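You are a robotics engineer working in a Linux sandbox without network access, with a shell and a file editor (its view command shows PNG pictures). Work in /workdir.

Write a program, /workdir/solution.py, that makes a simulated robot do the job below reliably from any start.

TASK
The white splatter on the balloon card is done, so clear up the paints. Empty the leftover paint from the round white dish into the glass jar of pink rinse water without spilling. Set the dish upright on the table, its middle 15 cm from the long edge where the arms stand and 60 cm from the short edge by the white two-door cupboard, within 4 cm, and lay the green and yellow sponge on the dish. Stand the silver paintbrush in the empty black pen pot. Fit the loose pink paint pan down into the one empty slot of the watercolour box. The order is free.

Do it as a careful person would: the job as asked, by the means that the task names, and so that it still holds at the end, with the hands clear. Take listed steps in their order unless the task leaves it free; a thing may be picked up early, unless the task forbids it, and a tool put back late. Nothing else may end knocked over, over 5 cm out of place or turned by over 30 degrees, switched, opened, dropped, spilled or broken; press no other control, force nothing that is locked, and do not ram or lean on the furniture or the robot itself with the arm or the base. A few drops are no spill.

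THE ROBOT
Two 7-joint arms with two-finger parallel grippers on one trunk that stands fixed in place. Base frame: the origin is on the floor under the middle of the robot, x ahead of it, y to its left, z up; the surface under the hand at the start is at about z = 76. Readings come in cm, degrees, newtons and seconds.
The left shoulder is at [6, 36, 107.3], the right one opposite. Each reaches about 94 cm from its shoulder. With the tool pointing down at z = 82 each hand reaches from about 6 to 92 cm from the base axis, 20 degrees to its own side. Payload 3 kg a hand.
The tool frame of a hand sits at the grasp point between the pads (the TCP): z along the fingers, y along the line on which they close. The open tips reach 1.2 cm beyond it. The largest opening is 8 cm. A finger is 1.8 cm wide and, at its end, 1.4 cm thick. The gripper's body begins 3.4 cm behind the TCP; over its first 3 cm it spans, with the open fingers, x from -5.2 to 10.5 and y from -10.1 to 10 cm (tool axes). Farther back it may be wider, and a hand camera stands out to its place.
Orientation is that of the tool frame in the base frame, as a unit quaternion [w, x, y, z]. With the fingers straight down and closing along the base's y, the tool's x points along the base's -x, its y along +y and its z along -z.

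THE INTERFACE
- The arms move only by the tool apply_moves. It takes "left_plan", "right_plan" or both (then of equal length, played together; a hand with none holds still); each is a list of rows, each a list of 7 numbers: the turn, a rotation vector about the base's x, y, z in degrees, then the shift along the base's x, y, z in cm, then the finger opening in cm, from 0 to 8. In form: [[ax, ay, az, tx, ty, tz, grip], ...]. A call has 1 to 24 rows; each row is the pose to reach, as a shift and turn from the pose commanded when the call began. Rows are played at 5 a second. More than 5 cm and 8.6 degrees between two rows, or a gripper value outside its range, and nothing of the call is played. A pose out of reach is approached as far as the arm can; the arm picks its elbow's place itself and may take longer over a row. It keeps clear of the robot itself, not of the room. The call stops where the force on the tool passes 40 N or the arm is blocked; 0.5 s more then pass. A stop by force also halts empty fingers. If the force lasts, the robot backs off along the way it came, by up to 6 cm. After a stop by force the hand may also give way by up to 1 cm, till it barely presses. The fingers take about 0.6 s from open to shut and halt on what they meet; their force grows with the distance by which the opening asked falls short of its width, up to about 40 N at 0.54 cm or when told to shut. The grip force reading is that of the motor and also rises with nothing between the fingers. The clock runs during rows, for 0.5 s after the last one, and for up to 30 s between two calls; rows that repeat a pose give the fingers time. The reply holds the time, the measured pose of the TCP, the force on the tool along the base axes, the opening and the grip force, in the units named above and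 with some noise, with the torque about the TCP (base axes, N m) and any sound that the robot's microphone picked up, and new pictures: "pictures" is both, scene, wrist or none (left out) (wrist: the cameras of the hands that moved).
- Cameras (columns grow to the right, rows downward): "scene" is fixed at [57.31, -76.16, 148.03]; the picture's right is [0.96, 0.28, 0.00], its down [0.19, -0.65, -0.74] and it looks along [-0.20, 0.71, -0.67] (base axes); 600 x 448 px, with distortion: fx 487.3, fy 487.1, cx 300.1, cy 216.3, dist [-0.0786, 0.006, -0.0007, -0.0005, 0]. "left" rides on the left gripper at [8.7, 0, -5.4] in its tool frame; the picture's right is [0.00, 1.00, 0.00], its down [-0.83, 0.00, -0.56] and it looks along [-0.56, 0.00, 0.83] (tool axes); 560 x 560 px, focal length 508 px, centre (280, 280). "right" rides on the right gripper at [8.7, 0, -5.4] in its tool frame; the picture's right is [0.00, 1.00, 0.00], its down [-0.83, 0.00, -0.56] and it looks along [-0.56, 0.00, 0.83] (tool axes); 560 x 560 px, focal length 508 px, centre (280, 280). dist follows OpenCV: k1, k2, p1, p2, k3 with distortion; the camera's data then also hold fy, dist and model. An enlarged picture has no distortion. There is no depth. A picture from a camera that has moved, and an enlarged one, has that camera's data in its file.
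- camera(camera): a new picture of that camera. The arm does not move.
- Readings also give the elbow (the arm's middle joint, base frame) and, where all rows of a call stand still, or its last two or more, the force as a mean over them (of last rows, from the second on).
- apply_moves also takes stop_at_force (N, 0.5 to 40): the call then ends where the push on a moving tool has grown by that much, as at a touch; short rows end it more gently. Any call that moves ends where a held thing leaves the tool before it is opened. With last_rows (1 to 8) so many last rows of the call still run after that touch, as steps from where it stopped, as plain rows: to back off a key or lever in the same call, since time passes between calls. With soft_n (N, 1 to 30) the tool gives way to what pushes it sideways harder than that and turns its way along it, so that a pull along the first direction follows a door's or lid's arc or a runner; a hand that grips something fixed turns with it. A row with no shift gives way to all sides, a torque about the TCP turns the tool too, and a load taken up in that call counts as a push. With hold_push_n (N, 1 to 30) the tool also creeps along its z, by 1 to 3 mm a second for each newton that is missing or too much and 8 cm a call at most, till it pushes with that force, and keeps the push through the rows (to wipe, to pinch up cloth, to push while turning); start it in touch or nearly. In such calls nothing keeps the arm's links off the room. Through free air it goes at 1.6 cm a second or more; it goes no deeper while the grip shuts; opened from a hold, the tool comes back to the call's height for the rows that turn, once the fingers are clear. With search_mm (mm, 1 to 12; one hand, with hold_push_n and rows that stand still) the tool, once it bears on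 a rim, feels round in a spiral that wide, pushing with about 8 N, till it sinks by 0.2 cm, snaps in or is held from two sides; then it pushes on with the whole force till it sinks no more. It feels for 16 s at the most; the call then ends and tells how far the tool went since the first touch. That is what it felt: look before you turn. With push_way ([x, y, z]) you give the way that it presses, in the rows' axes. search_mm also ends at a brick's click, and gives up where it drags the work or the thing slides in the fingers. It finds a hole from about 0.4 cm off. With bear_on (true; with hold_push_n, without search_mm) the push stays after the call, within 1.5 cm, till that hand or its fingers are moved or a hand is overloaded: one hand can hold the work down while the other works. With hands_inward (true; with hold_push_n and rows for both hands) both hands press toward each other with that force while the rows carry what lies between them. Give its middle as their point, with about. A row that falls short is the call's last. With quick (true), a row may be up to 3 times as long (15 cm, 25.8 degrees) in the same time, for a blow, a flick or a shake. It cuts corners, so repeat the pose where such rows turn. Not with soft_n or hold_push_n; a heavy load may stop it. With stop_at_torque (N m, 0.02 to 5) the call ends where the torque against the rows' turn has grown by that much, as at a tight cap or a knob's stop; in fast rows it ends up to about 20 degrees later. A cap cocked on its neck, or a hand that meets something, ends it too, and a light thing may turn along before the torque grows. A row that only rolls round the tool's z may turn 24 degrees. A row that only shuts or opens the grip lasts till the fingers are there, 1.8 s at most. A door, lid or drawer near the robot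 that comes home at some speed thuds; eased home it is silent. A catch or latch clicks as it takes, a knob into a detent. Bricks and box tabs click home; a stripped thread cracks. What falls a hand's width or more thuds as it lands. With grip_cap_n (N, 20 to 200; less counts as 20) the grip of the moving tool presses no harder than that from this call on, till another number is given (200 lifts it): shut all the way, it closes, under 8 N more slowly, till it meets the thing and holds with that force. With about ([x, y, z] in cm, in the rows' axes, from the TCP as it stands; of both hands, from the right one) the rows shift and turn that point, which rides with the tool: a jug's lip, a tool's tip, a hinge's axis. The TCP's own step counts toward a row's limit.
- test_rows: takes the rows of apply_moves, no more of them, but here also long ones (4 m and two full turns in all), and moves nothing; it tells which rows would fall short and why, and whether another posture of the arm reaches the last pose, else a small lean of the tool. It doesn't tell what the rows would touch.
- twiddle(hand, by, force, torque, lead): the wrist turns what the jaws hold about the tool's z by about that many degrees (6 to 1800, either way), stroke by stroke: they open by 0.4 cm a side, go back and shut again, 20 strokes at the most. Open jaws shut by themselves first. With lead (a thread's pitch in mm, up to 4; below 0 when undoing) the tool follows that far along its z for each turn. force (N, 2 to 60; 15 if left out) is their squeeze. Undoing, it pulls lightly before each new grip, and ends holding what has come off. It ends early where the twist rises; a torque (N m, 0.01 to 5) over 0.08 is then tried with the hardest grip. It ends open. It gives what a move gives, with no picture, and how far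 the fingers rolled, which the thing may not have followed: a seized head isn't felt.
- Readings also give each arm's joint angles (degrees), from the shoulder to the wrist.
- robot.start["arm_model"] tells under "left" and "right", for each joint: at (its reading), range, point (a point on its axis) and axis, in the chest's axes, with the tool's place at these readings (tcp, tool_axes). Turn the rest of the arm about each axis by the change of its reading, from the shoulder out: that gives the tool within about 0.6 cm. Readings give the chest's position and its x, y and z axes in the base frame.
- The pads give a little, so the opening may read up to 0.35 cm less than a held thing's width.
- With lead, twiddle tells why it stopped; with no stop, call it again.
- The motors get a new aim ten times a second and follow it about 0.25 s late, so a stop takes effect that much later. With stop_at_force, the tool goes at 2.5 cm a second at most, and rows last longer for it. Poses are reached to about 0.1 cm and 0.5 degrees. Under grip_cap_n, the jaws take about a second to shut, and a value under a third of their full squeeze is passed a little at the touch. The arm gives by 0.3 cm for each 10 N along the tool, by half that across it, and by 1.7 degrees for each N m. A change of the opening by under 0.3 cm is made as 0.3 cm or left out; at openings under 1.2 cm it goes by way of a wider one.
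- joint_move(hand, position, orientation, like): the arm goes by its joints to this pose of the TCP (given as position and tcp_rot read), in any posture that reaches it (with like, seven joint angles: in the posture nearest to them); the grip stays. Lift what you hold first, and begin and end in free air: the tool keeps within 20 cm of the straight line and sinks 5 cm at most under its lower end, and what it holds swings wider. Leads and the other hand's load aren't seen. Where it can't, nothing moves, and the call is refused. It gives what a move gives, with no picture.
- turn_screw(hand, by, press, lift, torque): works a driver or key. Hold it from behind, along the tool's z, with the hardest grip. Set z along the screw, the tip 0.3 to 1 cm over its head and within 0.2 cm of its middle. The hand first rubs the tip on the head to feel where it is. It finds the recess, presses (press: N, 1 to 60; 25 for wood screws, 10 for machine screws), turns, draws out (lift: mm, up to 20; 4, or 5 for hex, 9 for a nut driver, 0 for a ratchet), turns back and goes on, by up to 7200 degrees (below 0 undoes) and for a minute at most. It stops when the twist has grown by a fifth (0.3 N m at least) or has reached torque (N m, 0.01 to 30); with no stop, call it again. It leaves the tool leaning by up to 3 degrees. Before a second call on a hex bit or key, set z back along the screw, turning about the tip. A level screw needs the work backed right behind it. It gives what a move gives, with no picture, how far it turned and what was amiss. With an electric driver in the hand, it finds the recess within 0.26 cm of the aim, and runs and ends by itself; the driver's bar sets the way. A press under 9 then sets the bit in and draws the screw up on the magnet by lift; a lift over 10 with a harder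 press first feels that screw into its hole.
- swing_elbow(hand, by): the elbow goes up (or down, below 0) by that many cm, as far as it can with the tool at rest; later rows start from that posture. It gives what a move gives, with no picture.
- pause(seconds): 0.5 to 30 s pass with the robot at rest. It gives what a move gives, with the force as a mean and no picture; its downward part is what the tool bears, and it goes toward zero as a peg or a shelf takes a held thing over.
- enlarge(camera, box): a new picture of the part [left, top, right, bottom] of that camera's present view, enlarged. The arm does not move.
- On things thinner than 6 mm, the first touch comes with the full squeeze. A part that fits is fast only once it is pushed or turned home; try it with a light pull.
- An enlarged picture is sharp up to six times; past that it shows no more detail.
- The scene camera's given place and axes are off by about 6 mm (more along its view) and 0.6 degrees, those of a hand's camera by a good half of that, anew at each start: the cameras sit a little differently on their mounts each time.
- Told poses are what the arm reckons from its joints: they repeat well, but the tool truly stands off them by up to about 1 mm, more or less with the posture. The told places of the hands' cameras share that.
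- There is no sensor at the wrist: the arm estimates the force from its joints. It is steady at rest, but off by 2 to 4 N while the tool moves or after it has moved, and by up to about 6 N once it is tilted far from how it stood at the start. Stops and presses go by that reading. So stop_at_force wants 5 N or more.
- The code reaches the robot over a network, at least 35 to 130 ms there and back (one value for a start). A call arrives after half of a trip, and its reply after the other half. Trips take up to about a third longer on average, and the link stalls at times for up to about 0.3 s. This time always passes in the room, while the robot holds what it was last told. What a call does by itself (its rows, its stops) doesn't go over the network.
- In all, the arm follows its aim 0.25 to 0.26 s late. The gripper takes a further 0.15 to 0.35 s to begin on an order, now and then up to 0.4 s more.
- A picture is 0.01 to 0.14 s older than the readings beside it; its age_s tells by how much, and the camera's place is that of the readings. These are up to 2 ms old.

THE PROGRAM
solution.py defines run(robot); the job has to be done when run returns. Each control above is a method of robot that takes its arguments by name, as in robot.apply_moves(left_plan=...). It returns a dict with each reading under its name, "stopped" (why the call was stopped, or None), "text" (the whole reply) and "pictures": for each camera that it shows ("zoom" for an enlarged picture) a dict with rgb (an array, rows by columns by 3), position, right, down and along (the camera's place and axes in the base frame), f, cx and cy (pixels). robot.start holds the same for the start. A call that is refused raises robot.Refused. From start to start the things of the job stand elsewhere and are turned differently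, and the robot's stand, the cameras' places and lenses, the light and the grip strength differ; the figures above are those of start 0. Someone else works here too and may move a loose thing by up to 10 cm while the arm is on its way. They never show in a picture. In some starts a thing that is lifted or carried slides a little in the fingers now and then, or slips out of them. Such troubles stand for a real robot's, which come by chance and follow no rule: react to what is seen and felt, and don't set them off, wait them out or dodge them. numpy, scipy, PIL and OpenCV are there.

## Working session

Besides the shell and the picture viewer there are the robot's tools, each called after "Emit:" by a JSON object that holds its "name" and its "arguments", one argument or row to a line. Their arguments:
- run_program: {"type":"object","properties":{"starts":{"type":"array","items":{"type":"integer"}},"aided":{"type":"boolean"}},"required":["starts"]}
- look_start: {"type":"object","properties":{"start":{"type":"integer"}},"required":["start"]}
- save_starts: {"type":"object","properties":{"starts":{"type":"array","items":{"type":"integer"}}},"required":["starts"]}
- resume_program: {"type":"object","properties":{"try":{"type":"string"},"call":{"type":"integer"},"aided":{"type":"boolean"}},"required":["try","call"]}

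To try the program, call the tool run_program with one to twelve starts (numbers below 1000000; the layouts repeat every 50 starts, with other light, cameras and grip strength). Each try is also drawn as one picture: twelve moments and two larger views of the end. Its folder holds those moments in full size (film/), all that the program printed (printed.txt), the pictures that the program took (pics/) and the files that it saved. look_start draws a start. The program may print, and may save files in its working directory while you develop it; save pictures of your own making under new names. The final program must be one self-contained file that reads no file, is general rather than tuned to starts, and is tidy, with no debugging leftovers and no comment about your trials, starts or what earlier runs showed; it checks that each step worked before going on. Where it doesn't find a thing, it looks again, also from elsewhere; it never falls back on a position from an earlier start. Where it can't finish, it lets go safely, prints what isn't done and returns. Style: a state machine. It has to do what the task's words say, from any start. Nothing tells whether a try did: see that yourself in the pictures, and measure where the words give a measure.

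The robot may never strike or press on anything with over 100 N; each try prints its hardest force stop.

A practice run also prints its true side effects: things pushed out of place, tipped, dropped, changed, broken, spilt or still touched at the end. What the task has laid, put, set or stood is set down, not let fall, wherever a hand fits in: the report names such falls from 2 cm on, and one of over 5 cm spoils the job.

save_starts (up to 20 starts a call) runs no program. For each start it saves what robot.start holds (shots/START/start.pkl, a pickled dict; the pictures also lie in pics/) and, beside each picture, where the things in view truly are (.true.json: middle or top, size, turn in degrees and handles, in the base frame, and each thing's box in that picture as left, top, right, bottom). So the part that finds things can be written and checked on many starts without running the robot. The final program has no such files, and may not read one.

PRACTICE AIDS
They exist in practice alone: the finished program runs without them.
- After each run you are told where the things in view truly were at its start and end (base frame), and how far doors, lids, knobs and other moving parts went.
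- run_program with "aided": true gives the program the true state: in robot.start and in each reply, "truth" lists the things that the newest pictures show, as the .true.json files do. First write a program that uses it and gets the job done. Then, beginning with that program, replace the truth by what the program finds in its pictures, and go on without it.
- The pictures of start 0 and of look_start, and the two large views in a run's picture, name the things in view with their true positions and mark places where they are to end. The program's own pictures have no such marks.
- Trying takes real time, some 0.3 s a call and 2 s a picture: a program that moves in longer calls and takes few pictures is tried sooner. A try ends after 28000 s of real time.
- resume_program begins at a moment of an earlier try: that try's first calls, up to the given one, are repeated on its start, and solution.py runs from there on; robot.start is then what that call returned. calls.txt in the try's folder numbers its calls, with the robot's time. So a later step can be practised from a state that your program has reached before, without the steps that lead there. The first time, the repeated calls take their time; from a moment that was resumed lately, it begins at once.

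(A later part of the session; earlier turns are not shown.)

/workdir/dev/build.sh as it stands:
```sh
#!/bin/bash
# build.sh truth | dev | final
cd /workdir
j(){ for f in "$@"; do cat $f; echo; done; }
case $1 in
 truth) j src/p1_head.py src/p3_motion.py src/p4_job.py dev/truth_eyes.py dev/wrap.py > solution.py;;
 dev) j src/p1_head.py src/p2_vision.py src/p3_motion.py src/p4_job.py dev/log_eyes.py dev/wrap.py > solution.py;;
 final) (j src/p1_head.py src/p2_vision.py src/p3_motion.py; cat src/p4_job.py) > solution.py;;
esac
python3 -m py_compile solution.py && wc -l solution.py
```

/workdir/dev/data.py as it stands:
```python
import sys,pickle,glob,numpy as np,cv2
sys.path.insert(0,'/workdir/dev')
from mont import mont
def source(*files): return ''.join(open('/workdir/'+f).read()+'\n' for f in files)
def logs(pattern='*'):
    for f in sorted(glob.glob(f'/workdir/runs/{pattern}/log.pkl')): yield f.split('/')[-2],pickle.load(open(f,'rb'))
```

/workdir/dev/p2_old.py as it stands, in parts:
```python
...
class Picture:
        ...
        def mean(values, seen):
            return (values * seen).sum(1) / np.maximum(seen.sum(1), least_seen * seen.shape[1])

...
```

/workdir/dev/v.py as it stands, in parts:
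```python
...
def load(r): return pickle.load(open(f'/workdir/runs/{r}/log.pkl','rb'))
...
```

```bash
cd /workdir/dev; export OMP_NUM_THREADS=1 OPENBLAS_NUM_THREADS=1; sed 's/\[no corner #[0-9]*\] //g' ../runs/031_start27/printed.txt | cut -c1-900; python3 v.py 031_start27 400 143 144 145 146 147 148 >/dev/null; python3 - <<'E'
from v import *
L=load('031_start27')
print([ (i,e['arm'][0],round((e['pic']['rgb'].min(2)>245).mean(),2)) for i,e in enumerate(L) if i<8 or i>120])
E
```

```text
[cam 1.10 [ 0.   0.  -1.1]] [cam 1.12 [-0.1 -0.3 -0.2]] survey: cannot find the corner
@97:recover @97:take_pan pan: cannot find the corner
@184:recover @184:take_pan pan: cannot find the corner
@272:recover @272:take_pan pan: cannot find the corner
@361:recover @361:take_pan pan: cannot find the corner
@450:recover @450:take_pan pan: cannot find the corner
@541:recover @541:take_dish [no jar #123] [no sponge #125] [no sponge #126] [no sponge #127] [no dish #129] @590:pour @613:set_dish [dish_is_empty False #145] @629:take_sponge @641:lay_sponge @658:take_brush [no box #157] [no box #158] [no pot #160] [no pot #161] [no brush #163] [no brush #164] [no brush #165] [no brush #166] @715:stand_brush @731:inspect @744:park Not done: fit the pink pan into its slot
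calls 750 wall 840 cpu 102
[(0, 'l', np.float64(0.17)), (1, 'l', np.float64(0.09)), (2, 'l', np.float64(0.06)), (3, 'l', np.float64(0.1)), (4, 'r', np.float64(0.0)), (5, 'r', np.float64(0.01)), (6, 'r', np.float64(0.03)), (7, 'r', np.float64(0.04)), (121, 'l', np.float64(0.14)), (122, 'l', np.float64(0.03)), (123, 'l', np.float64(0.07)), (124, 'l', np.float64(0.06)), (125, 'l', np.float64(0.06)), (126, 'l', np.float64(0.05)), (127, 'l', np.float64(0.11)), (128, 'r', np.float64(0.0)), (129, 'l', np.float64(0.07)), (130, 'l', np.float64(0.07)), (131, 'l', np.float64(0.12)), (132, 'l', np.float64(0.12)), (133, 'l', np.float64(0.1)), (134, 'l', np.float64(0.15)), (135, 'r', np.float64(0.01)), (136, 'l', np.float64(0.09)), (137, 'r', np.float64(0.0)), (138, 'r', np.float64(0.01)), (139, 'r', np.float64(0.0)), (140, 'r', np.float64(0.0)), (141, 'r', np.float64(0.0)), (142, 'r', np.float64(0.02)), (143, 'l', np.float64(0.13)), (144, 'l', np.float64(0.12)), (145, 'l', np.float64(0.09)), (146, 'l', np.float64(0.07)), (147, 'l', np.float64(0.02)), (148, 'l', np.float64(0.01)), (149, 'l', np.float64(0.01)), (150, 'l', np.float64(0.1)), (151, 'r', np.float64(0.02)), (152, 'l', np.float64(0.08)), (153, 'r', np.float64(0.0)), (154, 'r', np.float64(0.0)), (155, 'r', np.float64(0.02)), (156, 'l', np.float64(0.01)), (157, 'l', np.float64(0.08)), (158, 'l', np.float64(0.03)), (159, 'l', np.float64(0.1)), (160, 'l', np.float64(0.08)), (161, 'l', np.float64(0.04)), (162, 'l', np.float64(0.1)), (163, 'l', np.float64(0.08)), (164, 'l', np.float64(0.03)), (165, 'l', np.float64(0.1)), (166, 'r', np.float64(0.0)), (167, 'r', np.float64(0.0)), (168, 'l', np.float64(0.32)), (169, 'l', np.float64(0.38)), (170, 'r', np.float64(0.02)), (171, 'l', np.float64(0.05)), (172, 'r', np.float64(0.0)), (173,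 'r', np.float64(0.01)), (174, 'r', np.float64(0.0)), (175, 'l', np.float64(0.04)), (176, 'r', np.float64(0.0)), (177, 'r', np.float64(0.0))]
```

View /workdir/view/a.png

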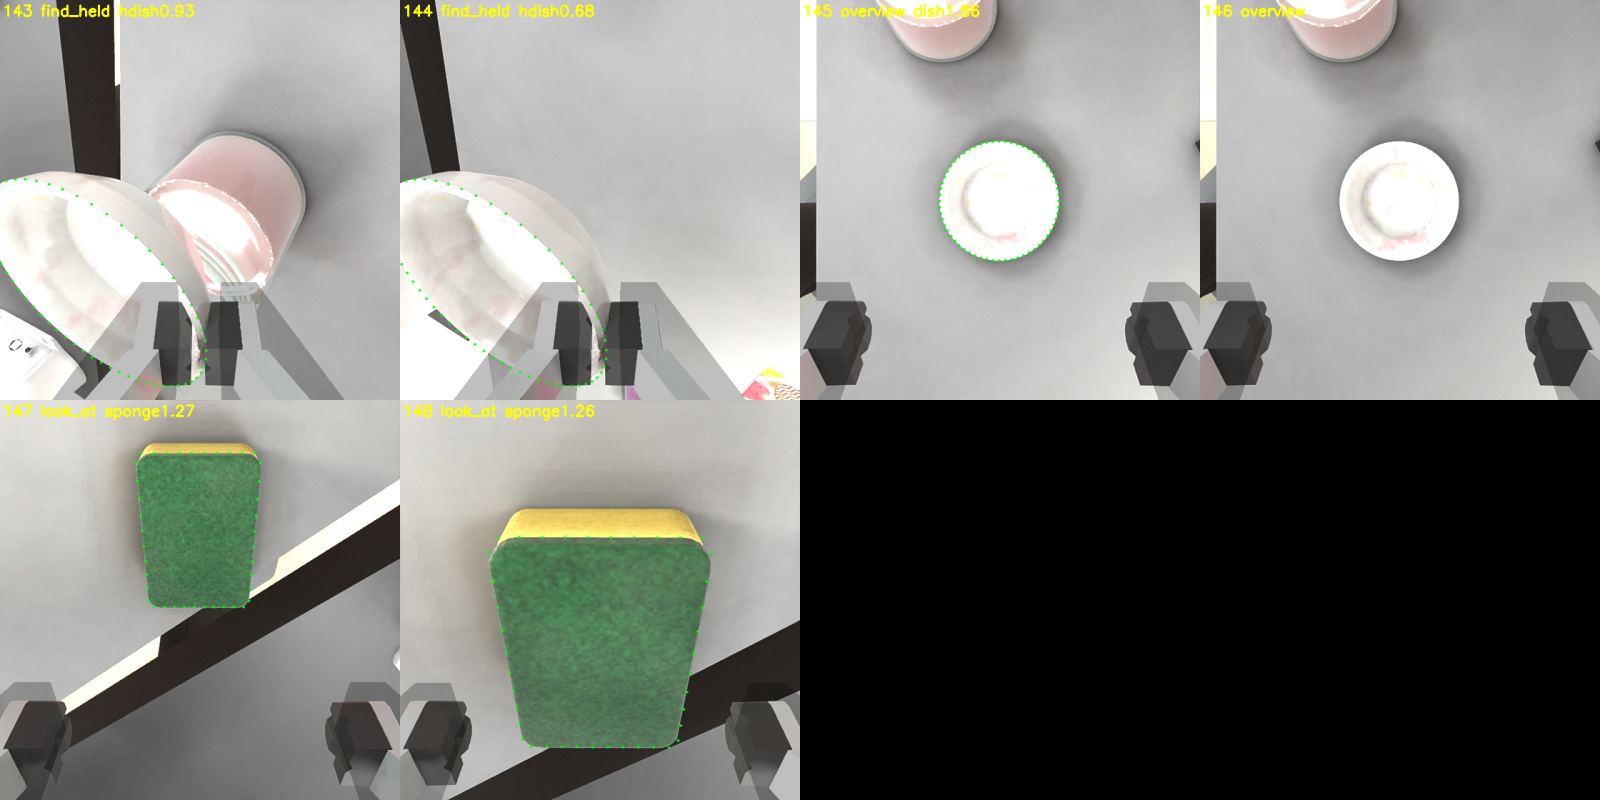

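```bash
cd /workdir; rm -f /tmp/corners.pkl; bash dev/build.sh dev
```

```text
1777 solution.py
```

Emit:
{"name": "run_program", "arguments": {
  "starts": [27,163,164,165,166,167,168,169,170,171,172,173],
  "aided": true
}}

```text
start 27: the program ran to its end; ended at 394 s after 235 calls; force stops 0; side effects: none; picture: runs/032_start27/film.png
truly, at the start (base frame, cm): rose paint pan middle [48.8, -25.6, 76.6], turned -78.0 degrees; slot of the rose pan in the watercolour box top [78.6, 0.0, 76.8], turned -60.0 degrees; mixing dish middle [29.8, 1.5, 77.4], turned -62.0 degrees; rinsing jar middle [33.1, 24.5, 81.0], turned 145.0 degrees; craft table top [67.0, -15.0, 76.0], turned -90.0 degrees; round paintbrush middle [67.6, -15.2, 77.7], turned 90.0 degrees; pen pot top [52.8, 31.9, 76.4], turned 125.0 degrees; sponge middle [28.7, -21.9, 77.6]; pen pot middle [52.8, 31.9, 80.9], turned 125.0 degrees; crimson paint pan middle [67.7, 19.0, 77.3], turned -60.0 degrees
truly, at the end (base frame, cm): rose paint pan middle [78.4, 0.0, 77.4], turned -61.0 degrees; slot of the rose pan in the watercolour box top [78.4, -0.1, 76.8], turned -61.0 degrees; mixing dish middle [38.1, 9.6, 77.4], turned -117.0 degrees; rinsing jar middle [33.1, 24.5, 81.0], turned 145.0 degrees; craft table top [67.0, -15.0, 76.0], turned -90.0 degrees; round paintbrush middle [52.5, 34.3, 85.3], turned 101.0 degrees; pen pot top [52.9, 31.7, 76.4], turned 125.0 degrees; sponge middle [37.8, 9.6, 80.4]
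[cam 1.13 [ 0.1  0.  -1.1]] [cam 1.13 [-0.1 -0.3 -0.2]] @32:take_pan [find pan off [-0.29  1.12  0.05] #9] pan: the pan is not where it was seen
@67:fit_pan [rel [-0.08 -0.03 -0.06]] @82:press_pan [press -0.01] [press -0.05] @95:take_dish @109:pour @132:set_dish @147:take_sponge @167:lay_sponge @184:take_brush @203:stand_brush @219:inspect @231:park calls 235 wall 697 cpu 51

start 163: the program ran to its end; ended at 376 s after 210 calls; force stops 0; side effects: none; picture: runs/032_start163/film.png
truly, at the start (base frame, cm): rose paint pan middle [52.6, -21.4, 76.6], turned 12.0 degrees; slot of the rose pan in the watercolour box top [78.6, -5.0, 76.8], turned -60.0 degrees; mixing dish middle [36.3, 1.1, 77.4], turned -64.0 degrees; rinsing jar middle [34.5, 19.7, 81.0], turned -48.0 degrees; craft table top [67.0, -20.0, 76.0], turned -90.0 degrees; round paintbrush middle [67.6, -20.2, 77.7], turned 90.0 degrees; sponge middle [27.0, -13.7, 77.6]; balloon card middle [64.6, -18.8, 76.0], turned -90.0 degrees; white paint pan middle [67.6, -11.3, 77.4], turned -60.0 degrees; black paint pan middle [64.8, -6.5, 77.4], turned -60.0 degrees; purple paint pan middle [71.2, -9.2, 77.4], turned -60.0 degrees; sepia paint pan middle [62.1, -1.7, 77.4], turned -60.0 degrees; indigo paint pan middle [68.5, -4.4, 77.4], turned -60.0 degrees; sky blue paint pan middle [74.9, -7.1, 77.4], turned -60.0 degrees; navy paint pan middle [65.8, 0.3, 77.4], turned -60.0 degrees; rust paint pan middle [59.4, 3.0, 77.4], turned -60.0 degrees
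truly, at the end (base frame, cm): rose paint pan middle [78.4, -5.1, 77.4], turned 119.0 degrees; slot of the rose pan in the watercolour box top [78.3, -5.1, 76.8], turned -61.0 degrees; mixing dish middle [37.5, 4.9, 77.4], turned -95.0 degrees; rinsing jar middle [34.5, 19.7, 81.0], turned -48.0 degrees; craft table top [67.0, -20.0, 76.0], turned -90.0 degrees; round paintbrush middle [38.7, 37.4, 85.3], turned 101.0 degrees; pen pot top [39.1, 34.8, 76.4], turned 87.0 degrees; sponge middle [37.6, 5.0, 80.4]
[cam 1.13 [0.5 0.1 0.2]] [cam 1.18 [ 0.1 -0.4  0.3]] @33:take_pan @45:fit_pan [rel [-0.12 -0.13 -0.01]] @61:press_pan [press 0.03] [press 0.01] @74:take_dish @91:pour @113:set_dish @127:take_sponge @138:lay_sponge [stay dish 0.65 n431 #42] @154:take_brush @173:stand_brush @189:inspect @206:park calls 210 wall 543 cpu 49

start 164: the program ran to its end; ended at 343 s after 203 calls; force stops 0; side effects: none; picture: runs/032_start164/film.png
truly, at the start (base frame, cm): rose paint pan middle [27.0, -23.8, 76.6], turned 105.0 degrees; slot of the rose pan in the watercolour box top [78.6, 0.0, 76.8], turned -60.0 degrees; mixing dish middle [35.0, 0.0, 77.4], turned -90.0 degrees; rinsing jar middle [27.7, 21.4, 81.0], turned 159.0 degrees; craft table top [67.0, -15.0, 76.0], turned -90.0 degrees; round paintbrush middle [67.6, -15.2, 77.7], turned 90.0 degrees; sponge middle [36.4, -14.6, 77.6]; pen pot middle [68.0, 31.7, 80.9], turned -144.0 degrees; olive paint pan middle [64.0, 17.0, 77.3], turned -60.0 degrees; crimson paint pan middle [67.7, 19.0, 77.3], turned -60.0 degrees; cobalt paint pan middle [60.4, 14.9, 77.3], turned -60.0 degrees; ochre paint pan middle [56.7, 12.8, 77.3], turned -60.0 degrees; pine paint pan middle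 [66.7, 12.2, 77.4], turned -60.0 degrees; orange paint pan middle [70.4, 14.3, 77.3], turned -60.0 degrees
truly, at the end (base frame, cm): rose paint pan middle [78.4, -0.1, 77.4], turned -61.0 degrees; slot of the rose pan in the watercolour box top [78.4, -0.1, 76.8], turned -61.0 degrees; mixing dish middle [37.5, 10.4, 77.4], turned -92.0 degrees; rinsing jar middle [27.7, 21.4, 81.0], turned 159.0 degrees; craft table top [67.0, -15.0, 76.0], turned -90.0 degrees; round paintbrush middle [67.8, 34.3, 85.3], turned 99.0 degrees; pen pot top [68.0, 31.7, 76.4], turned -144.0 degrees; sponge middle [37.6, 10.3, 80.4]
[cam 1.06 [ 0.1 -0.1 -0. ]] [cam 1.19 [ 0.2  0.2 -0.3]] @32:take_pan @51:fit_pan [rel [-0.11 -0.05 -0.05]] @67:press_pan [press -0.05] [press -0.08] @80:take_dish @92:pour @115:set_dish @130:take_sponge @141:lay_sponge @157:take_brush @170:stand_brush @186:inspect @199:park calls 203 wall 646 cpu 48

start 165: the program ran to its end; ended at 817 s after 462 calls; force stops 0; side effects: none; picture: runs/032_start165/film.png
truly, at the start (base frame, cm): rose paint pan middle [54.1, -35.4, 76.6], turned 16.0 degrees; slot of the rose pan in the watercolour box top [78.6, -10.0, 76.8], turned -60.0 degrees; mixing dish middle [39.2, -18.3, 77.4], turned -34.0 degrees; rinsing jar middle [44.6, 23.5, 81.0], turned -111.0 degrees; craft table top [67.0, -25.0, 76.0], turned -90.0 degrees; round paintbrush middle [67.6, -25.1, 77.7], turned 90.0 degrees; pen pot top [69.6, 20.1, 76.4], turned 143.0 degrees; sponge middle [40.4, -32.6, 77.6]; pen pot middle [69.6, 20.1, 80.9], turned 143.0 degrees; crimson paint pan middle [67.7, 9.1, 77.3], turned -60.0 degrees; olive paint pan middle [64.0, 7.0, 77.3], turned -60.0 degrees; orange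 paint pan middle [70.4, 4.3, 77.3], turned -60.0 degrees; pine paint pan middle [66.7, 2.2, 77.4], turned -60.0 degrees; cobalt paint pan middle [60.4, 4.9, 77.3], turned -60.0 degrees; violet paint pan middle [63.1, 0.1, 77.4], turned -60.0 degrees; lemon paint pan middle [73.1, -0.5, 77.4], turned -60.0 degrees
truly, at the end (base frame, cm): rose paint pan middle [78.4, -10.0, 77.4], turned 119.0 degrees; slot of the rose pan in the watercolour box top [78.4, -10.0, 76.8], turned -61.0 degrees; mixing dish middle [37.8, -0.3, 77.4], turned -57.0 degrees; rinsing jar middle [44.6, 23.5, 81.0], turned -111.0 degrees; craft table top [67.0, -25.0, 76.0], turned -90.0 degrees; round paintbrush middle [68.3, 24.3, 85.3], turned 102.0 degrees; pen pot top [69.1, 21.8, 76.4], turned 137.0 degrees; sponge middle [37.7, -0.3, 80.4]
truly, parts that move: water mister trigger turns from 0 (shut) to 20 (open) degrees: -0 at the start, -0 to -0 on the way, -0 at the end
press -0.04] @88:take_dish @105:pour @129:set_dish @143:take_sponge    stop @152 apply_moves stopped in row 2 (left hand): the held thing left the tool; the commanded pose is now the 
@156:lay_sponge @173:take_brush @191:stand_brush brush: the right arm was stopped: the pose is out of reach
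@199:recover putting the brush back: the brush cannot be set down there in this grip
putting the brush back: the brush cannot be set down there in this grip
putting the brush back: the brush cannot be set down there in this grip
putting the brush back: the brush cannot be set down there in this grip
putting the brush back: the brush cannot be set down there in this grip
putting the brush back: the brush cannot be set down there in this grip
putting the brush back: the brush cannot be set down there in this grip
putting the brush back: the brush cannot be set down there in this grip
putting the brush back: the brush cannot be set down there in this grip
putting the brush back: the brush cannot be set down there in this grip
putting the brush back: the brush cannot be set down there in this grip
putting the brush back: the brush cannot be set down there in this grip
putting the brush back: the brush cannot be set down there in this grip
@205:take_brush [no brush #52] [no brush #53] [no brush #54] [no brush #55] [no brush #56] [no brush #57] [no brush #58] [no brush #59] [no brush #60] [no brush #61] [no brush #62] [scan brush off [ 0.16 -5.76  8.81] #63] @269:relay-brush brush: there is no spot to lay the brush on
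@269:recover @269:take_brush [no brush #64] [no brush #65] [no brush #66] [no brush #67] [no brush #68] [no brush #69] [no brush #70] [no brush #71] [no brush #72] [no brush #73] [no brush #74] [scan brush off [ 0.17 -5.8   8.81] #75] @328:relay-brush brush: there is no spot to lay the brush on
@328:recover @328:take_brush [no brush #76] [no brush #77] [no brush #78] [no brush #79] [no brush #80] [no brush #81] [no brush #82] [no brush #83] [no brush #84] [no brush #85] [no brush #86] [scan brush off [ 0.17 -5.77  8.81] #87] @388:relay-brush brush: there is no spot to lay the brush on
@388:recover @388:take_brush [no brush #88] [no brush #89] [no brush #90] [no brush #91] [no brush #92] [no brush #93] [no brush #94] [no brush #95] [no brush #96] [no brush #97] [no brush #98] [scan brush off [ 0.08 -5.75  8.81] #99] brush: no arm can handle the brush where it lies
@449:recover @449:inspect @457:park Not done: stand the brush in the pot
calls 462 wall 998 cpu 145

start 166: the program ran to its end; ended at 437 s after 244 calls; force stops 0; side effects: none; picture: runs/032_start166/film.png
truly, at the start (base frame, cm): rose paint pan middle [38.2, -32.7, 76.6], turned -120.0 degrees; slot of the rose pan in the watercolour box top [78.6, -10.0, 76.8], turned -60.0 degrees; mixing dish middle [29.0, -9.3, 77.4], turned 119.0 degrees; rinsing jar middle [29.0, 32.6, 81.0], turned 168.0 degrees; craft table top [67.0, -25.0, 76.0], turned -90.0 degrees; round paintbrush middle [67.6, -25.1, 77.7], turned 90.0 degrees; sponge middle [28.6, -24.7, 77.6]; olive paint pan middle [64.0, 7.0, 77.3], turned -60.0 degrees; crimson paint pan middle [67.7, 9.1, 77.3], turned -60.0 degrees; cobalt paint pan middle [60.4, 4.9, 77.3], turned -60.0 degrees; ochre paint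 pan middle [56.7, 2.8, 77.3], turned -60.0 degrees; pine paint pan middle [66.7, 2.2, 77.4], turned -60.0 degrees; orange paint pan middle [70.4, 4.3, 77.3], turned -60.0 degrees; violet paint pan middle [63.1, 0.1, 77.4], turned -60.0 degrees; rust paint pan middle [59.4, -2.0, 77.4], turned -60.0 degrees; pen pot middle [37.5, 19.7, 80.9], turned 106.0 degrees
truly, at the end (base frame, cm): rose paint pan middle [78.4, -10.0, 77.4], turned 119.0 degrees; slot of the rose pan in the watercolour box top [78.4, -10.1, 76.8], turned -61.0 degrees; mixing dish middle [38.3, 0.4, 77.4], turned 100.0 degrees; rinsing jar middle [29.0, 32.6, 81.0], turned 168.0 degrees; craft table top [67.0, -25.0, 76.0], turned -90.0 degrees; round paintbrush middle [36.2, 21.9, 85.3], turned 119.0 degrees; pen pot top [37.5, 19.7, 76.4], turned 106.0 degrees; sponge middle [38.0, 0.5, 80.4]
[cam 1.14 [-0.3  0.   0.5]] [cam 1.11 [-0.2 -0.4 -0.5]] @32:take_pan @45:fit_pan [rel [-0.16 -0.04 -0.06]] @62:press_pan [press 0.02] [press 0.02] @75:take_dish @87:pour    stop @89 apply_moves stopped in row 8 (right hand): the held thing left the tool; the commanded pose is now the
pour: the right arm was stopped: stopped in row 8 (right hand): the held thing left the tool; the commanded pose is now the measured one
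@89:recover @93:take_dish @111:pour @135:set_dish @151:take_sponge @170:lay_sponge @187:take_brush @207:stand_brush @223:inspect @240:park calls 244 wall 712 cpu 52

start 167: the program ran to its end; ended at 380 s after 220 calls; force stops 0; side effects: none; picture: runs/032_start167/film.png
truly, at the start (base frame, cm): rose paint pan middle [50.1, -25.5, 76.6], turned 106.0 degrees; slot of the rose pan in the watercolour box top [78.6, -10.0, 76.8], turned -60.0 degrees; mixing dish middle [45.6, -2.8, 77.4], turned -19.0 degrees; rinsing jar middle [43.7, 13.8, 81.0], turned 2.0 degrees; craft table top [67.0, -25.0, 76.0], turned -90.0 degrees; round paintbrush middle [67.6, -25.1, 77.7], turned 90.0 degrees; pen pot top [33.2, 23.8, 76.4], turned -99.0 degrees; sponge middle [39.4, -19.3, 77.6]; balloon card middle [64.6, -23.8, 76.0], turned -90.0 degrees; olive paint pan middle [64.0, 7.0, 77.3], turned -60.0 degrees; crimson paint pan middle [67.7, 9.1, 77.3], turned -60.0 degrees
truly, at the end (base frame, cm): rose paint pan middle [78.5, -10.0, 77.4], turned -60.0 degrees; slot of the rose pan in the watercolour box top [78.5, -10.0, 76.8], turned -60.0 degrees; mixing dish middle [38.0, -0.1, 77.4], turned -17.0 degrees; rinsing jar middle [43.7, 13.8, 81.0], turned 2.0 degrees; craft table top [67.0, -25.0, 76.0], turned -90.0 degrees; round paintbrush middle [32.2, 26.1, 85.3], turned 120.0 degrees; pen pot top [33.3, 23.7, 76.4], turned -99.0 degrees; sponge middle [37.8, 0.3, 80.4]
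truly, parts that move: water mister trigger turns from 0 (shut) to 20 (open) degrees: -0 at the start, -0 to -0 on the way, -0 at the end; stamp press lid turns from 0 (shut) to 178 (open) degrees: -0.2 at the start, -0.2 to -0.2 on the way, -0.2 at the end
[cam 1.10 [-0.2 -0.  -0.5]] [cam 1.10 [0.5 0.3 0. ]] @33:take_pan pan: the pan is not where it was seen
@54:fit_pan [rel [ 0.    0.04 -0.01]] @70:press_pan [press -0.06] [press -0.08] @83:take_dish @101:pour @123:set_dish @137:take_sponge @148:lay_sponge @164:take_brush @183:stand_brush @199:inspect @214:park calls 220 wall 696 cpu 51

start 168: the program ran to its end; ended at 365 s after 210 calls; force stops 0; side effects: none; picture: runs/032_start168/film.png
truly, at the start (base frame, cm): rose paint pan middle [38.8, -1.0, 76.6], turned 102.0 degrees; slot of the rose pan in the watercolour box top [73.6, 0.0, 76.8], turned -60.0 degrees; mixing dish middle [30.7, -3.1, 77.4], turned -92.0 degrees; rinsing jar middle [29.8, 22.5, 81.0], turned -50.0 degrees; craft table top [62.0, -15.0, 76.0], turned -90.0 degrees; round paintbrush middle [62.6, -15.2, 77.7], turned 90.0 degrees; pen pot top [36.0, 34.9, 76.4], turned 13.0 degrees; sponge middle [29.1, -16.5, 77.6]; pen pot middle [36.0, 34.9, 80.9], turned 13.0 degrees
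truly, at the end (base frame, cm): rose paint pan middle [73.5, 0.1, 77.4], turned -60.0 degrees; slot of the rose pan in the watercolour box top [73.5, 0.0, 76.8], turned -60.0 degrees; mixing dish middle [33.4, 10.0, 77.4], turned -94.0 degrees; rinsing jar middle [29.8, 22.5, 81.0], turned -50.0 degrees; craft table top [62.0, -15.0, 76.0], turned -90.0 degrees; round paintbrush middle [34.2, 36.3, 85.3], turned 140.0 degrees; pen pot top [36.3, 34.7, 76.4], turned 13.0 degrees; sponge middle [33.2, 10.0, 80.4]
truly, parts that move: stamp press lid turns from 0 (shut) to 178 (open) degrees: -0.2 at the start, -0.2 to -0.2 on the way, -0.2 at the end
[cam 1.12 [-0.  -0.3 -0.8]] [cam 1.21 [ 0.2 -0.1  0.3]] @33:take_pan @45:fit_pan [rel [0.05 0.02 0.01]] @61:press_pan [press 0.02] [press 0.01] @74:take_dish @91:pour @114:set_dish @128:take_sponge @139:lay_sponge @155:take_brush @167:stand_brush @183:inspect @203:park calls 210 wall 719 cpu 49

start 169: the program ran to its end; ended at 353 s after 204 calls; force stops 0; side effects: none; picture: runs/032_start169/film.png
truly, at the start (base frame, cm): rose paint pan middle [33.0, -28.9, 76.6], turned -162.0 degrees; slot of the rose pan in the watercolour box top [73.6, -5.0, 76.8], turned -60.0 degrees; mixing dish middle [24.8, -0.7, 77.4], turned 113.0 degrees; rinsing jar middle [46.4, 24.7, 81.0], turned -97.0 degrees; craft table top [62.0, -20.0, 76.0], turned -90.0 degrees; round paintbrush middle [62.6, -20.2, 77.7], turned 90.0 degrees; pen pot top [31.5, 31.2, 76.4], turned 112.0 degrees; sponge middle [30.2, -13.9, 77.6]; balloon card middle [59.6, -18.8, 76.0], turned -90.0 degrees
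truly, at the end (base frame, cm): rose paint pan middle [73.4, -5.0, 77.4], turned -61.0 degrees; slot of the rose pan in the watercolour box top [73.4, -5.0, 76.8], turned -61.0 degrees; mixing dish middle [32.8, 4.8, 77.4], turned 111.0 degrees; rinsing jar middle [46.4, 24.7, 81.0], turned -97.0 degrees; craft table top [62.0, -20.0, 76.0], turned -90.0 degrees; round paintbrush middle [29.3, 31.9, 85.3], turned 161.0 degrees; pen pot top [31.8, 31.1, 76.4], turned 113.0 degrees; sponge middle [32.6, 4.8, 80.4]; happy birthday stamp middle [52.5, -67.0, 77.4], turned -86.0 degrees
[cam 1.09 [ 0.1  0.2 -0.3]] [cam 1.09 [ 0.3  0.4 -0. ]] @33:take_pan @51:fit_pan [rel [-0.04 -0.06 -0.1 ]] @67:press_pan [press 0.03] [press 0.01] @80:take_dish @93:pour @116:set_dish @130:take_sponge @141:lay_sponge @157:take_brush @169:stand_brush [stay pot 0.64 n1761 #50] @185:inspect @197:park calls 204 wall 529 cpu 48

start 170: the program ran to its end; ended at 406 s after 234 calls; force stops 0; side effects: none; picture: runs/032_start170/film.png
truly, at the start (base frame, cm): rose paint pan middle [35.3, -26.1, 76.6], turned -112.0 degrees; slot of the rose pan in the watercolour box top [78.6, -5.0, 76.8], turned -60.0 degrees; mixing dish middle [26.5, -0.5, 77.4], turned 100.0 degrees; rinsing jar middle [40.9, 15.6, 81.0], turned -95.0 degrees; craft table top [67.0, -20.0, 76.0], turned -90.0 degrees; round paintbrush middle [67.6, -20.1, 77.7], turned 90.0 degrees; pen pot top [30.8, 28.6, 76.4], turned 75.0 degrees; sponge middle [27.3, -19.9, 77.6]; crimson paint pan middle [67.7, 14.1, 77.3], turned -60.0 degrees; olive paint pan middle [64.0, 12.0, 77.3], turned -60.0 degrees; cobalt paint pan middle [60.4, 9.9, 77.3], turned -60.0 degrees; ochre paint pan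 middle [56.7, 7.8, 77.3], turned -60.0 degrees; orange paint pan middle [70.4, 9.3, 77.3], turned -60.0 degrees; pine paint pan middle [66.7, 7.2, 77.4], turned -60.0 degrees; violet paint pan middle [63.1, 5.1, 77.4], turned -60.0 degrees; rust paint pan middle [59.4, 3.0, 77.4], turned -60.0 degrees
truly, at the end (base frame, cm): rose paint pan middle [78.6, -5.0, 77.4], turned 120.0 degrees; slot of the rose pan in the watercolour box top [78.6, -5.1, 76.8], turned -60.0 degrees; mixing dish middle [38.1, 4.9, 77.4], turned -178.0 degrees; rinsing jar middle [40.9, 15.6, 81.0], turned -95.0 degrees; craft table top [67.0, -20.0, 76.0], turned -90.0 degrees; round paintbrush middle [29.7, 30.8, 85.3], turned 121.0 degrees; pen pot top [30.9, 28.5, 76.4], turned 75.0 degrees; sponge middle [38.1, 4.9, 80.4]
truly, parts that move: stamp press lid turns from 0 (shut) to 178 (open) degrees: -0.2 at the start, -0.2 to -0.2 on the way, -0.2 at the end
[cam 1.09 [ 0.2 -0.2 -0.7]] [cam 1.18 [ 0.  -0.1 -0.3]] @33:take_pan pan: the pan is not where it was seen
@54:fit_pan [rel [-0.09  0.   -0.02]] @71:press_pan [press 0.05] [press 0.02] @84:take_dish @97:pour @119:set_dish @134:take_sponge @153:lay_sponge @169:take_brush @190:stand_brush @206:inspect @229:park calls 234 wall 745 cpu 49

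start 171: the program ran to its end; ended at 359 s after 202 calls; force stops 0; side effects: none; picture: runs/032_start171/film.png
truly, at the start (base frame, cm): rose paint pan middle [48.5, -34.6, 76.6], turned 152.0 degrees; slot of the rose pan in the watercolour box top [73.6, -5.0, 76.8], turned -60.0 degrees; mixing dish middle [36.1, -2.9, 77.4], turned 71.0 degrees; rinsing jar middle [30.5, 18.7, 81.0], turned 168.0 degrees; craft table top [62.0, -20.0, 76.0], turned -90.0 degrees; round paintbrush middle [62.6, -20.2, 77.7], turned 90.0 degrees; pen pot top [38.4, 34.4, 76.4], turned -19.0 degrees; sponge middle [38.4, -24.4, 77.6]; balloon card middle [59.6, -18.8, 76.0], turned -90.0 degrees; crimson paint pan middle [62.7, 14.0, 77.3], turned -60.0 degrees; olive paint pan middle [59.0, 12.0, 77.3], turned -60.0 degrees; cobalt paint pan middle [55.4, 9.9, 77.3], turned -60.0 degrees
truly, at the end (base frame, cm): rose paint pan middle [73.4, -5.0, 77.4], turned -61.0 degrees; slot of the rose pan in the watercolour box top [73.4, -5.0, 76.8], turned -61.0 degrees; mixing dish middle [32.7, 4.7, 77.4], turned 70.0 degrees; rinsing jar middle [30.5, 18.7, 81.0], turned 168.0 degrees; craft table top [62.0, -20.0, 76.0], turned -90.0 degrees; round paintbrush middle [36.9, 36.5, 85.3], turned 122.0 degrees; pen pot top [38.4, 34.4, 76.4], turned -19.0 degrees; sponge middle [32.6, 4.8, 80.4]
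truly, parts that move: water mister trigger turns from 0 (shut) to 20 (open) degrees: -0 at the start, -0 to -0 on the way, -0 at the end; stamp press lid turns from 0 (shut) to 178 (open) degrees: -0.2 at the start, -0.2 to -0.2 on the way, -0.2 at the end
[cam 1.12 [-0.1  0.1 -0.3]] [cam 1.09 [-0.2  0.2 -0. ]] @33:take_pan @45:fit_pan [rel [-0.   -0.02 -0.04]] @61:press_pan [press 0.01] [press 0.02] @74:take_dish @91:pour @114:set_dish @128:take_sponge @139:lay_sponge @156:take_brush @168:stand_brush @184:inspect @196:park calls 202 wall 706 cpu 48

start 172: the program ran to its end; ended at 403 s after 236 calls; force stops 0; side effects: none; picture: runs/032_start172/film.png
truly, at the start (base frame, cm): rose paint pan middle [39.3, -30.7, 76.6], turned -12.0 degrees; slot of the rose pan in the watercolour box top [78.6, -5.0, 76.8], turned -60.0 degrees; mixing dish middle [37.8, -2.1, 77.4], turned -106.0 degrees; rinsing jar middle [29.3, 40.6, 81.0], turned 35.0 degrees; craft table top [67.0, -20.0, 76.0], turned -90.0 degrees; round paintbrush middle [67.6, -20.2, 77.7], turned 90.0 degrees; pen pot top [52.1, 25.0, 76.4], turned 115.0 degrees; sponge middle [26.9, -12.3, 77.6]; pen pot middle [52.1, 25.0, 80.9], turned 115.0 degrees
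truly, at the end (base frame, cm): rose paint pan middle [78.4, -5.1, 77.4], turned 119.0 degrees; slot of the rose pan in the watercolour box top [78.4, -5.1, 76.8], turned -61.0 degrees; mixing dish middle [37.9, 4.6, 77.4], turned -151.0 degrees; rinsing jar middle [29.3, 40.6, 81.0], turned 35.0 degrees; craft table top [67.0, -20.0, 76.0], turned -90.0 degrees; round paintbrush middle [51.6, 27.5, 85.3], turned 101.0 degrees; pen pot top [52.1, 24.9, 76.4], turned 115.0 degrees; sponge middle [37.8, 4.7, 80.4]
truly, parts that move: stamp press lid turns from 0 (shut) to 178 (open) degrees: -0.2 at the start, -0.2 to -0.2 on the way, -0.2 at the end
[cam 1.07 [0.2 0.2 0.6]] [cam 1.16 [-0.1 -0.2 -0.1]] @32:take_pan pan: the pan is not where it was seen
pan: the pan is not where it was seen
@56:fit_pan [rel [-0.07 -0.14 -0.01]] @72:press_pan [press -0.03] [press -0.03] @85:take_dish @103:pour @127:set_dish @142:take_sponge @153:lay_sponge @169:take_brush @189:stand_brush @206:inspect @231:park calls 236 wall 692 cpu 54

start 173: the program ran to its end; ended at 429 s after 246 calls; force stops 0; side effects: spilled 6 ml or g; something was spilt; picture: runs/032_start173/film.png
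truly, at the start (base frame, cm): rose paint pan middle [43.0, 10.4, 76.6], turned 90.0 degrees; slot of the rose pan in the watercolour box top [73.6, 0.0, 76.8], turned -60.0 degrees; mixing dish middle [22.7, 3.9, 77.4], turned -47.0 degrees; rinsing jar middle [39.3, 45.4, 81.0], turned 176.0 degrees; craft table top [62.0, -15.0, 76.0], turned -90.0 degrees; round paintbrush middle [62.6, -15.2, 77.7], turned 90.0 degrees; pen pot top [27.9, 26.3, 76.4], turned -97.0 degrees; sponge middle [22.7, -18.5, 77.6]
truly, at the end (base frame, cm): rose paint pan middle [73.5, 0.0, 77.4], turned 119.0 degrees; slot of the rose pan in the watercolour box top [73.4, 0.0, 76.8], turned -61.0 degrees; mixing dish middle [33.7, 10.0, 77.4], turned -94.0 degrees; rinsing jar middle [39.3, 45.4, 81.0], turned 176.0 degrees; craft table top [62.0, -15.0, 76.0], turned -90.0 degrees; round paintbrush middle [25.8, 27.9, 85.3], turned 142.0 degrees; pen pot top [27.9, 26.3, 76.4], turned -97.0 degrees; sponge middle [33.6, 10.1, 80.4]; happy birthday stamp middle [52.5, -62.0, 77.4], turned -86.0 degrees
truly, parts that move: tags drawer slides from 0 (shut) to 105 (open) mm: 0 at the start, 0 to 0 on the way, 0 at the end; heat tool switch slides from 0 (shut) to 10 (open) mm: 0 at the start, 0 to 0 on the way, 0 at the end
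[cam 1.09 [-0.2  0.2  0.2]] [cam 1.17 [-0.2  0.   0.1]] @34:take_pan pan: the pan is not where it was seen
@56:fit_pan [rel [-0.01 -0.01 -0.02]] @71:press_pan [press -0.01] [press -0.02] @84:take_dish @102:pour    stop @104 apply_moves stopped in row 11 (left hand): the held thing left the tool; the commanded pose is now the
pour: the left arm was stopped: stopped in row 11 (left hand): the held thing left the tool; the commanded pose is now the measured one
@104:recover @108:take_dish @124:pour @148:set_dish @163:take_sponge @174:lay_sponge @191:take_brush @203:stand_brush @219:inspect @239:park calls 246 wall 753 cpu 54
```

```bash
cd /workdir; sed -n 96,110p runs/032_start173/calls.txt | cut -c1-420; echo; sed -n 83,94p runs/032_start166/calls.txt | cut -c1-420; echo; sed -n 188,207p runs/032_start165/calls.txt | cut -c1-420; cat dev/wrap.py; cd dev; python3 v.py 032_start173 | cut -c1-1800
```

```text
96 165.0 s apply_moves
97 165.1 s camera
98 168.4 s apply_moves
99 170.2 s apply_moves
100 171.3 s pause
101 173.3 s apply_moves
102 173.5 s camera
103 174.2 s test_rows
104 177.0 s apply_moves
105 178.7 s pause
106 180.5 s apply_moves
107 182.2 s apply_moves
108 183.2 s apply_moves
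109 184.9 s joint_move
110 187.1 s joint_move

83 152.4 s apply_moves
84 154.2 s apply_moves
85 155.3 s pause
86 157.4 s apply_moves
87 157.5 s camera
88 158.3 s test_rows
89 160.2 s apply_moves
90 161.8 s pause
91 163.8 s apply_moves
92 165.7 s apply_moves
93 166.7 s apply_moves
94 167.7 s joint_move

188 315.1 s apply_moves
189 316.7 s apply_moves
190 317.8 s pause
191 319.7 s apply_moves
192 319.9 s test_rows
193 323.7 s apply_moves
194 327.4 s apply_moves
195 327.5 s camera
196 327.6 s camera
197 332.1 s apply_moves
198 332.1 s camera
199 332.9 s apply_moves
200 334.5 s pause
201 338.8 s apply_moves
202 342.4 s apply_moves
203 344.1 s apply_moves
204 345.7 s apply_moves
205 346.6 s apply_moves
206 348.2 s joint_move
207 349.6 s joint_move

import pickle, time, traceback
CALLS=[0]
_call=Link.call
def call(self,control,**kw):
    CALLS[0]+=1
    try: r=_call(self,control,**kw)
    except Refusal as e:
        CALLS[0]-=1; print('   refused',control,kw.get('hand'),np.round(kw.get('position',0)),np.round(kw.get('like',0)),str(e)[-60:]); raise
    if r.get('stopped') and control!='test_rows' and 'as much as was asked' not in r['stopped']: print('   stop @%d'%CALLS[0],control,str(r['stopped'])[:90])
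    for l in r['text'].split('\n'):
        if 'sound' in l.lower() or 'hear' in l.lower(): print('   @%d'%CALLS[0],l[:120])
    return r
Link.call=call
def traced(name):
    f=getattr(Job,name)
    def g(self,*a,**k):
        print('@%d:%s%s'%(CALLS[0],name,'-'+a[0] if a and isinstance(a[0],str) else ''),end=' ')
        return f(self,*a,**k)
    setattr(Job,name,g)
for n in 'take_pan fit_pan press_pan take_dish pour set_dish take_sponge lay_sponge take_brush stand_brush inspect recover relay park'.split(): traced(n)
def run(robot):
    t=time.time(); c=time.process_time()
    try: JOB[0]=Job(robot); JOB[0].run()
    finally:
        pickle.dump(LOG,open('log.pkl','wb')); print('calls',CALLS[0],'wall %.0f cpu %.0f'%(time.time()-t,time.process_time()-c))
_press=Job.press
def press(s,t,f):
    h=_press(s,t,f); print('[press %.2f]'%h,end=' '); return h
Job.press=press
0@8:calibrate/fingers1.09 1@10:overview/corner1.67 2@13:overview/corner1.68,box0.33,jar1.85,pot0.65,dish0.66,sponge0.37,brush1.19 3@17:overview/corner0.83,jar0.77,pot1.15,dish1.93,pan1.61,brush1.04 4@20:overview/corner0.59,box1.73,jar0.45,pot0.51,dish0.92,pan1.58,brush1.34 5@28:calibrate/fingers1.17 6@30:overview/jar0.48,pot0.52,dish0.65,sponge1.54,pan0.95,brush0.96 7@34:overview/box1.43,jar0.41,pot0.46,dish0.75,pan0.99,brush1.81 8@41:look_at/pan1.58 9@43:look_at/pan1.62 10@49:look_at/pan1.59 11@51:look_at/pan1.61 12@56:find_held/hpan3.26 13@59:find_held/hpan3.21 14@60:watch/ 15@61:look_at/slot3.59 16@63:find_held/hpan2.85 17@64:look_at/slot3.65 18@68:find_held/hpan2.87 19@75:look_at/slot3.31 20@84:check_pan/slot3.28,pan1.46 21@95:look_at/dish1.93 22@97:look_at/dish1.58 23@102:find_held/hdish1.07 24@112:overview/dish1.84 25@117:look_at/dish1.59 26@119:look_at/dish1.47 27@124:find_held/hdish1.05 28@130:find_held/hdish1.01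 29@131:watch/ 30@132:look_at/jar1.38 31@134:watch/ 32@136:watch/ 33@138:watch/ 34@140:watch/ 35@142:watch/ 36@144:watch/ 37@148:find_held/hdish1.09 38@152:find_held/hdish0.84 39@163:overview/dish1.92 40@167:look_at/sponge1.36 41@169:look_at/sponge1.39 42@174:sponge_is_held/ 43@178:sponge_is_held/ 44@179:watch/ 45@180:look_at/dish1.70 46@182:watch/ 47@184:watch/ 48@187:watch/ 49@191:lay_sponge/sponge1.40 50@197:look_at/brush1.74 51@199:look_at/brush1.61 52@207:watch/ 53@208:look_at/pot1.25 54@210:watch/ 55@212:watch/ 56@215:watch/ 57@219:stand_brush/stand1.29 58@223:overview/pot1.03,stand1.37 59@227:overview/slot3.74,pan1.49 60@239:overview/sponge1.53
```

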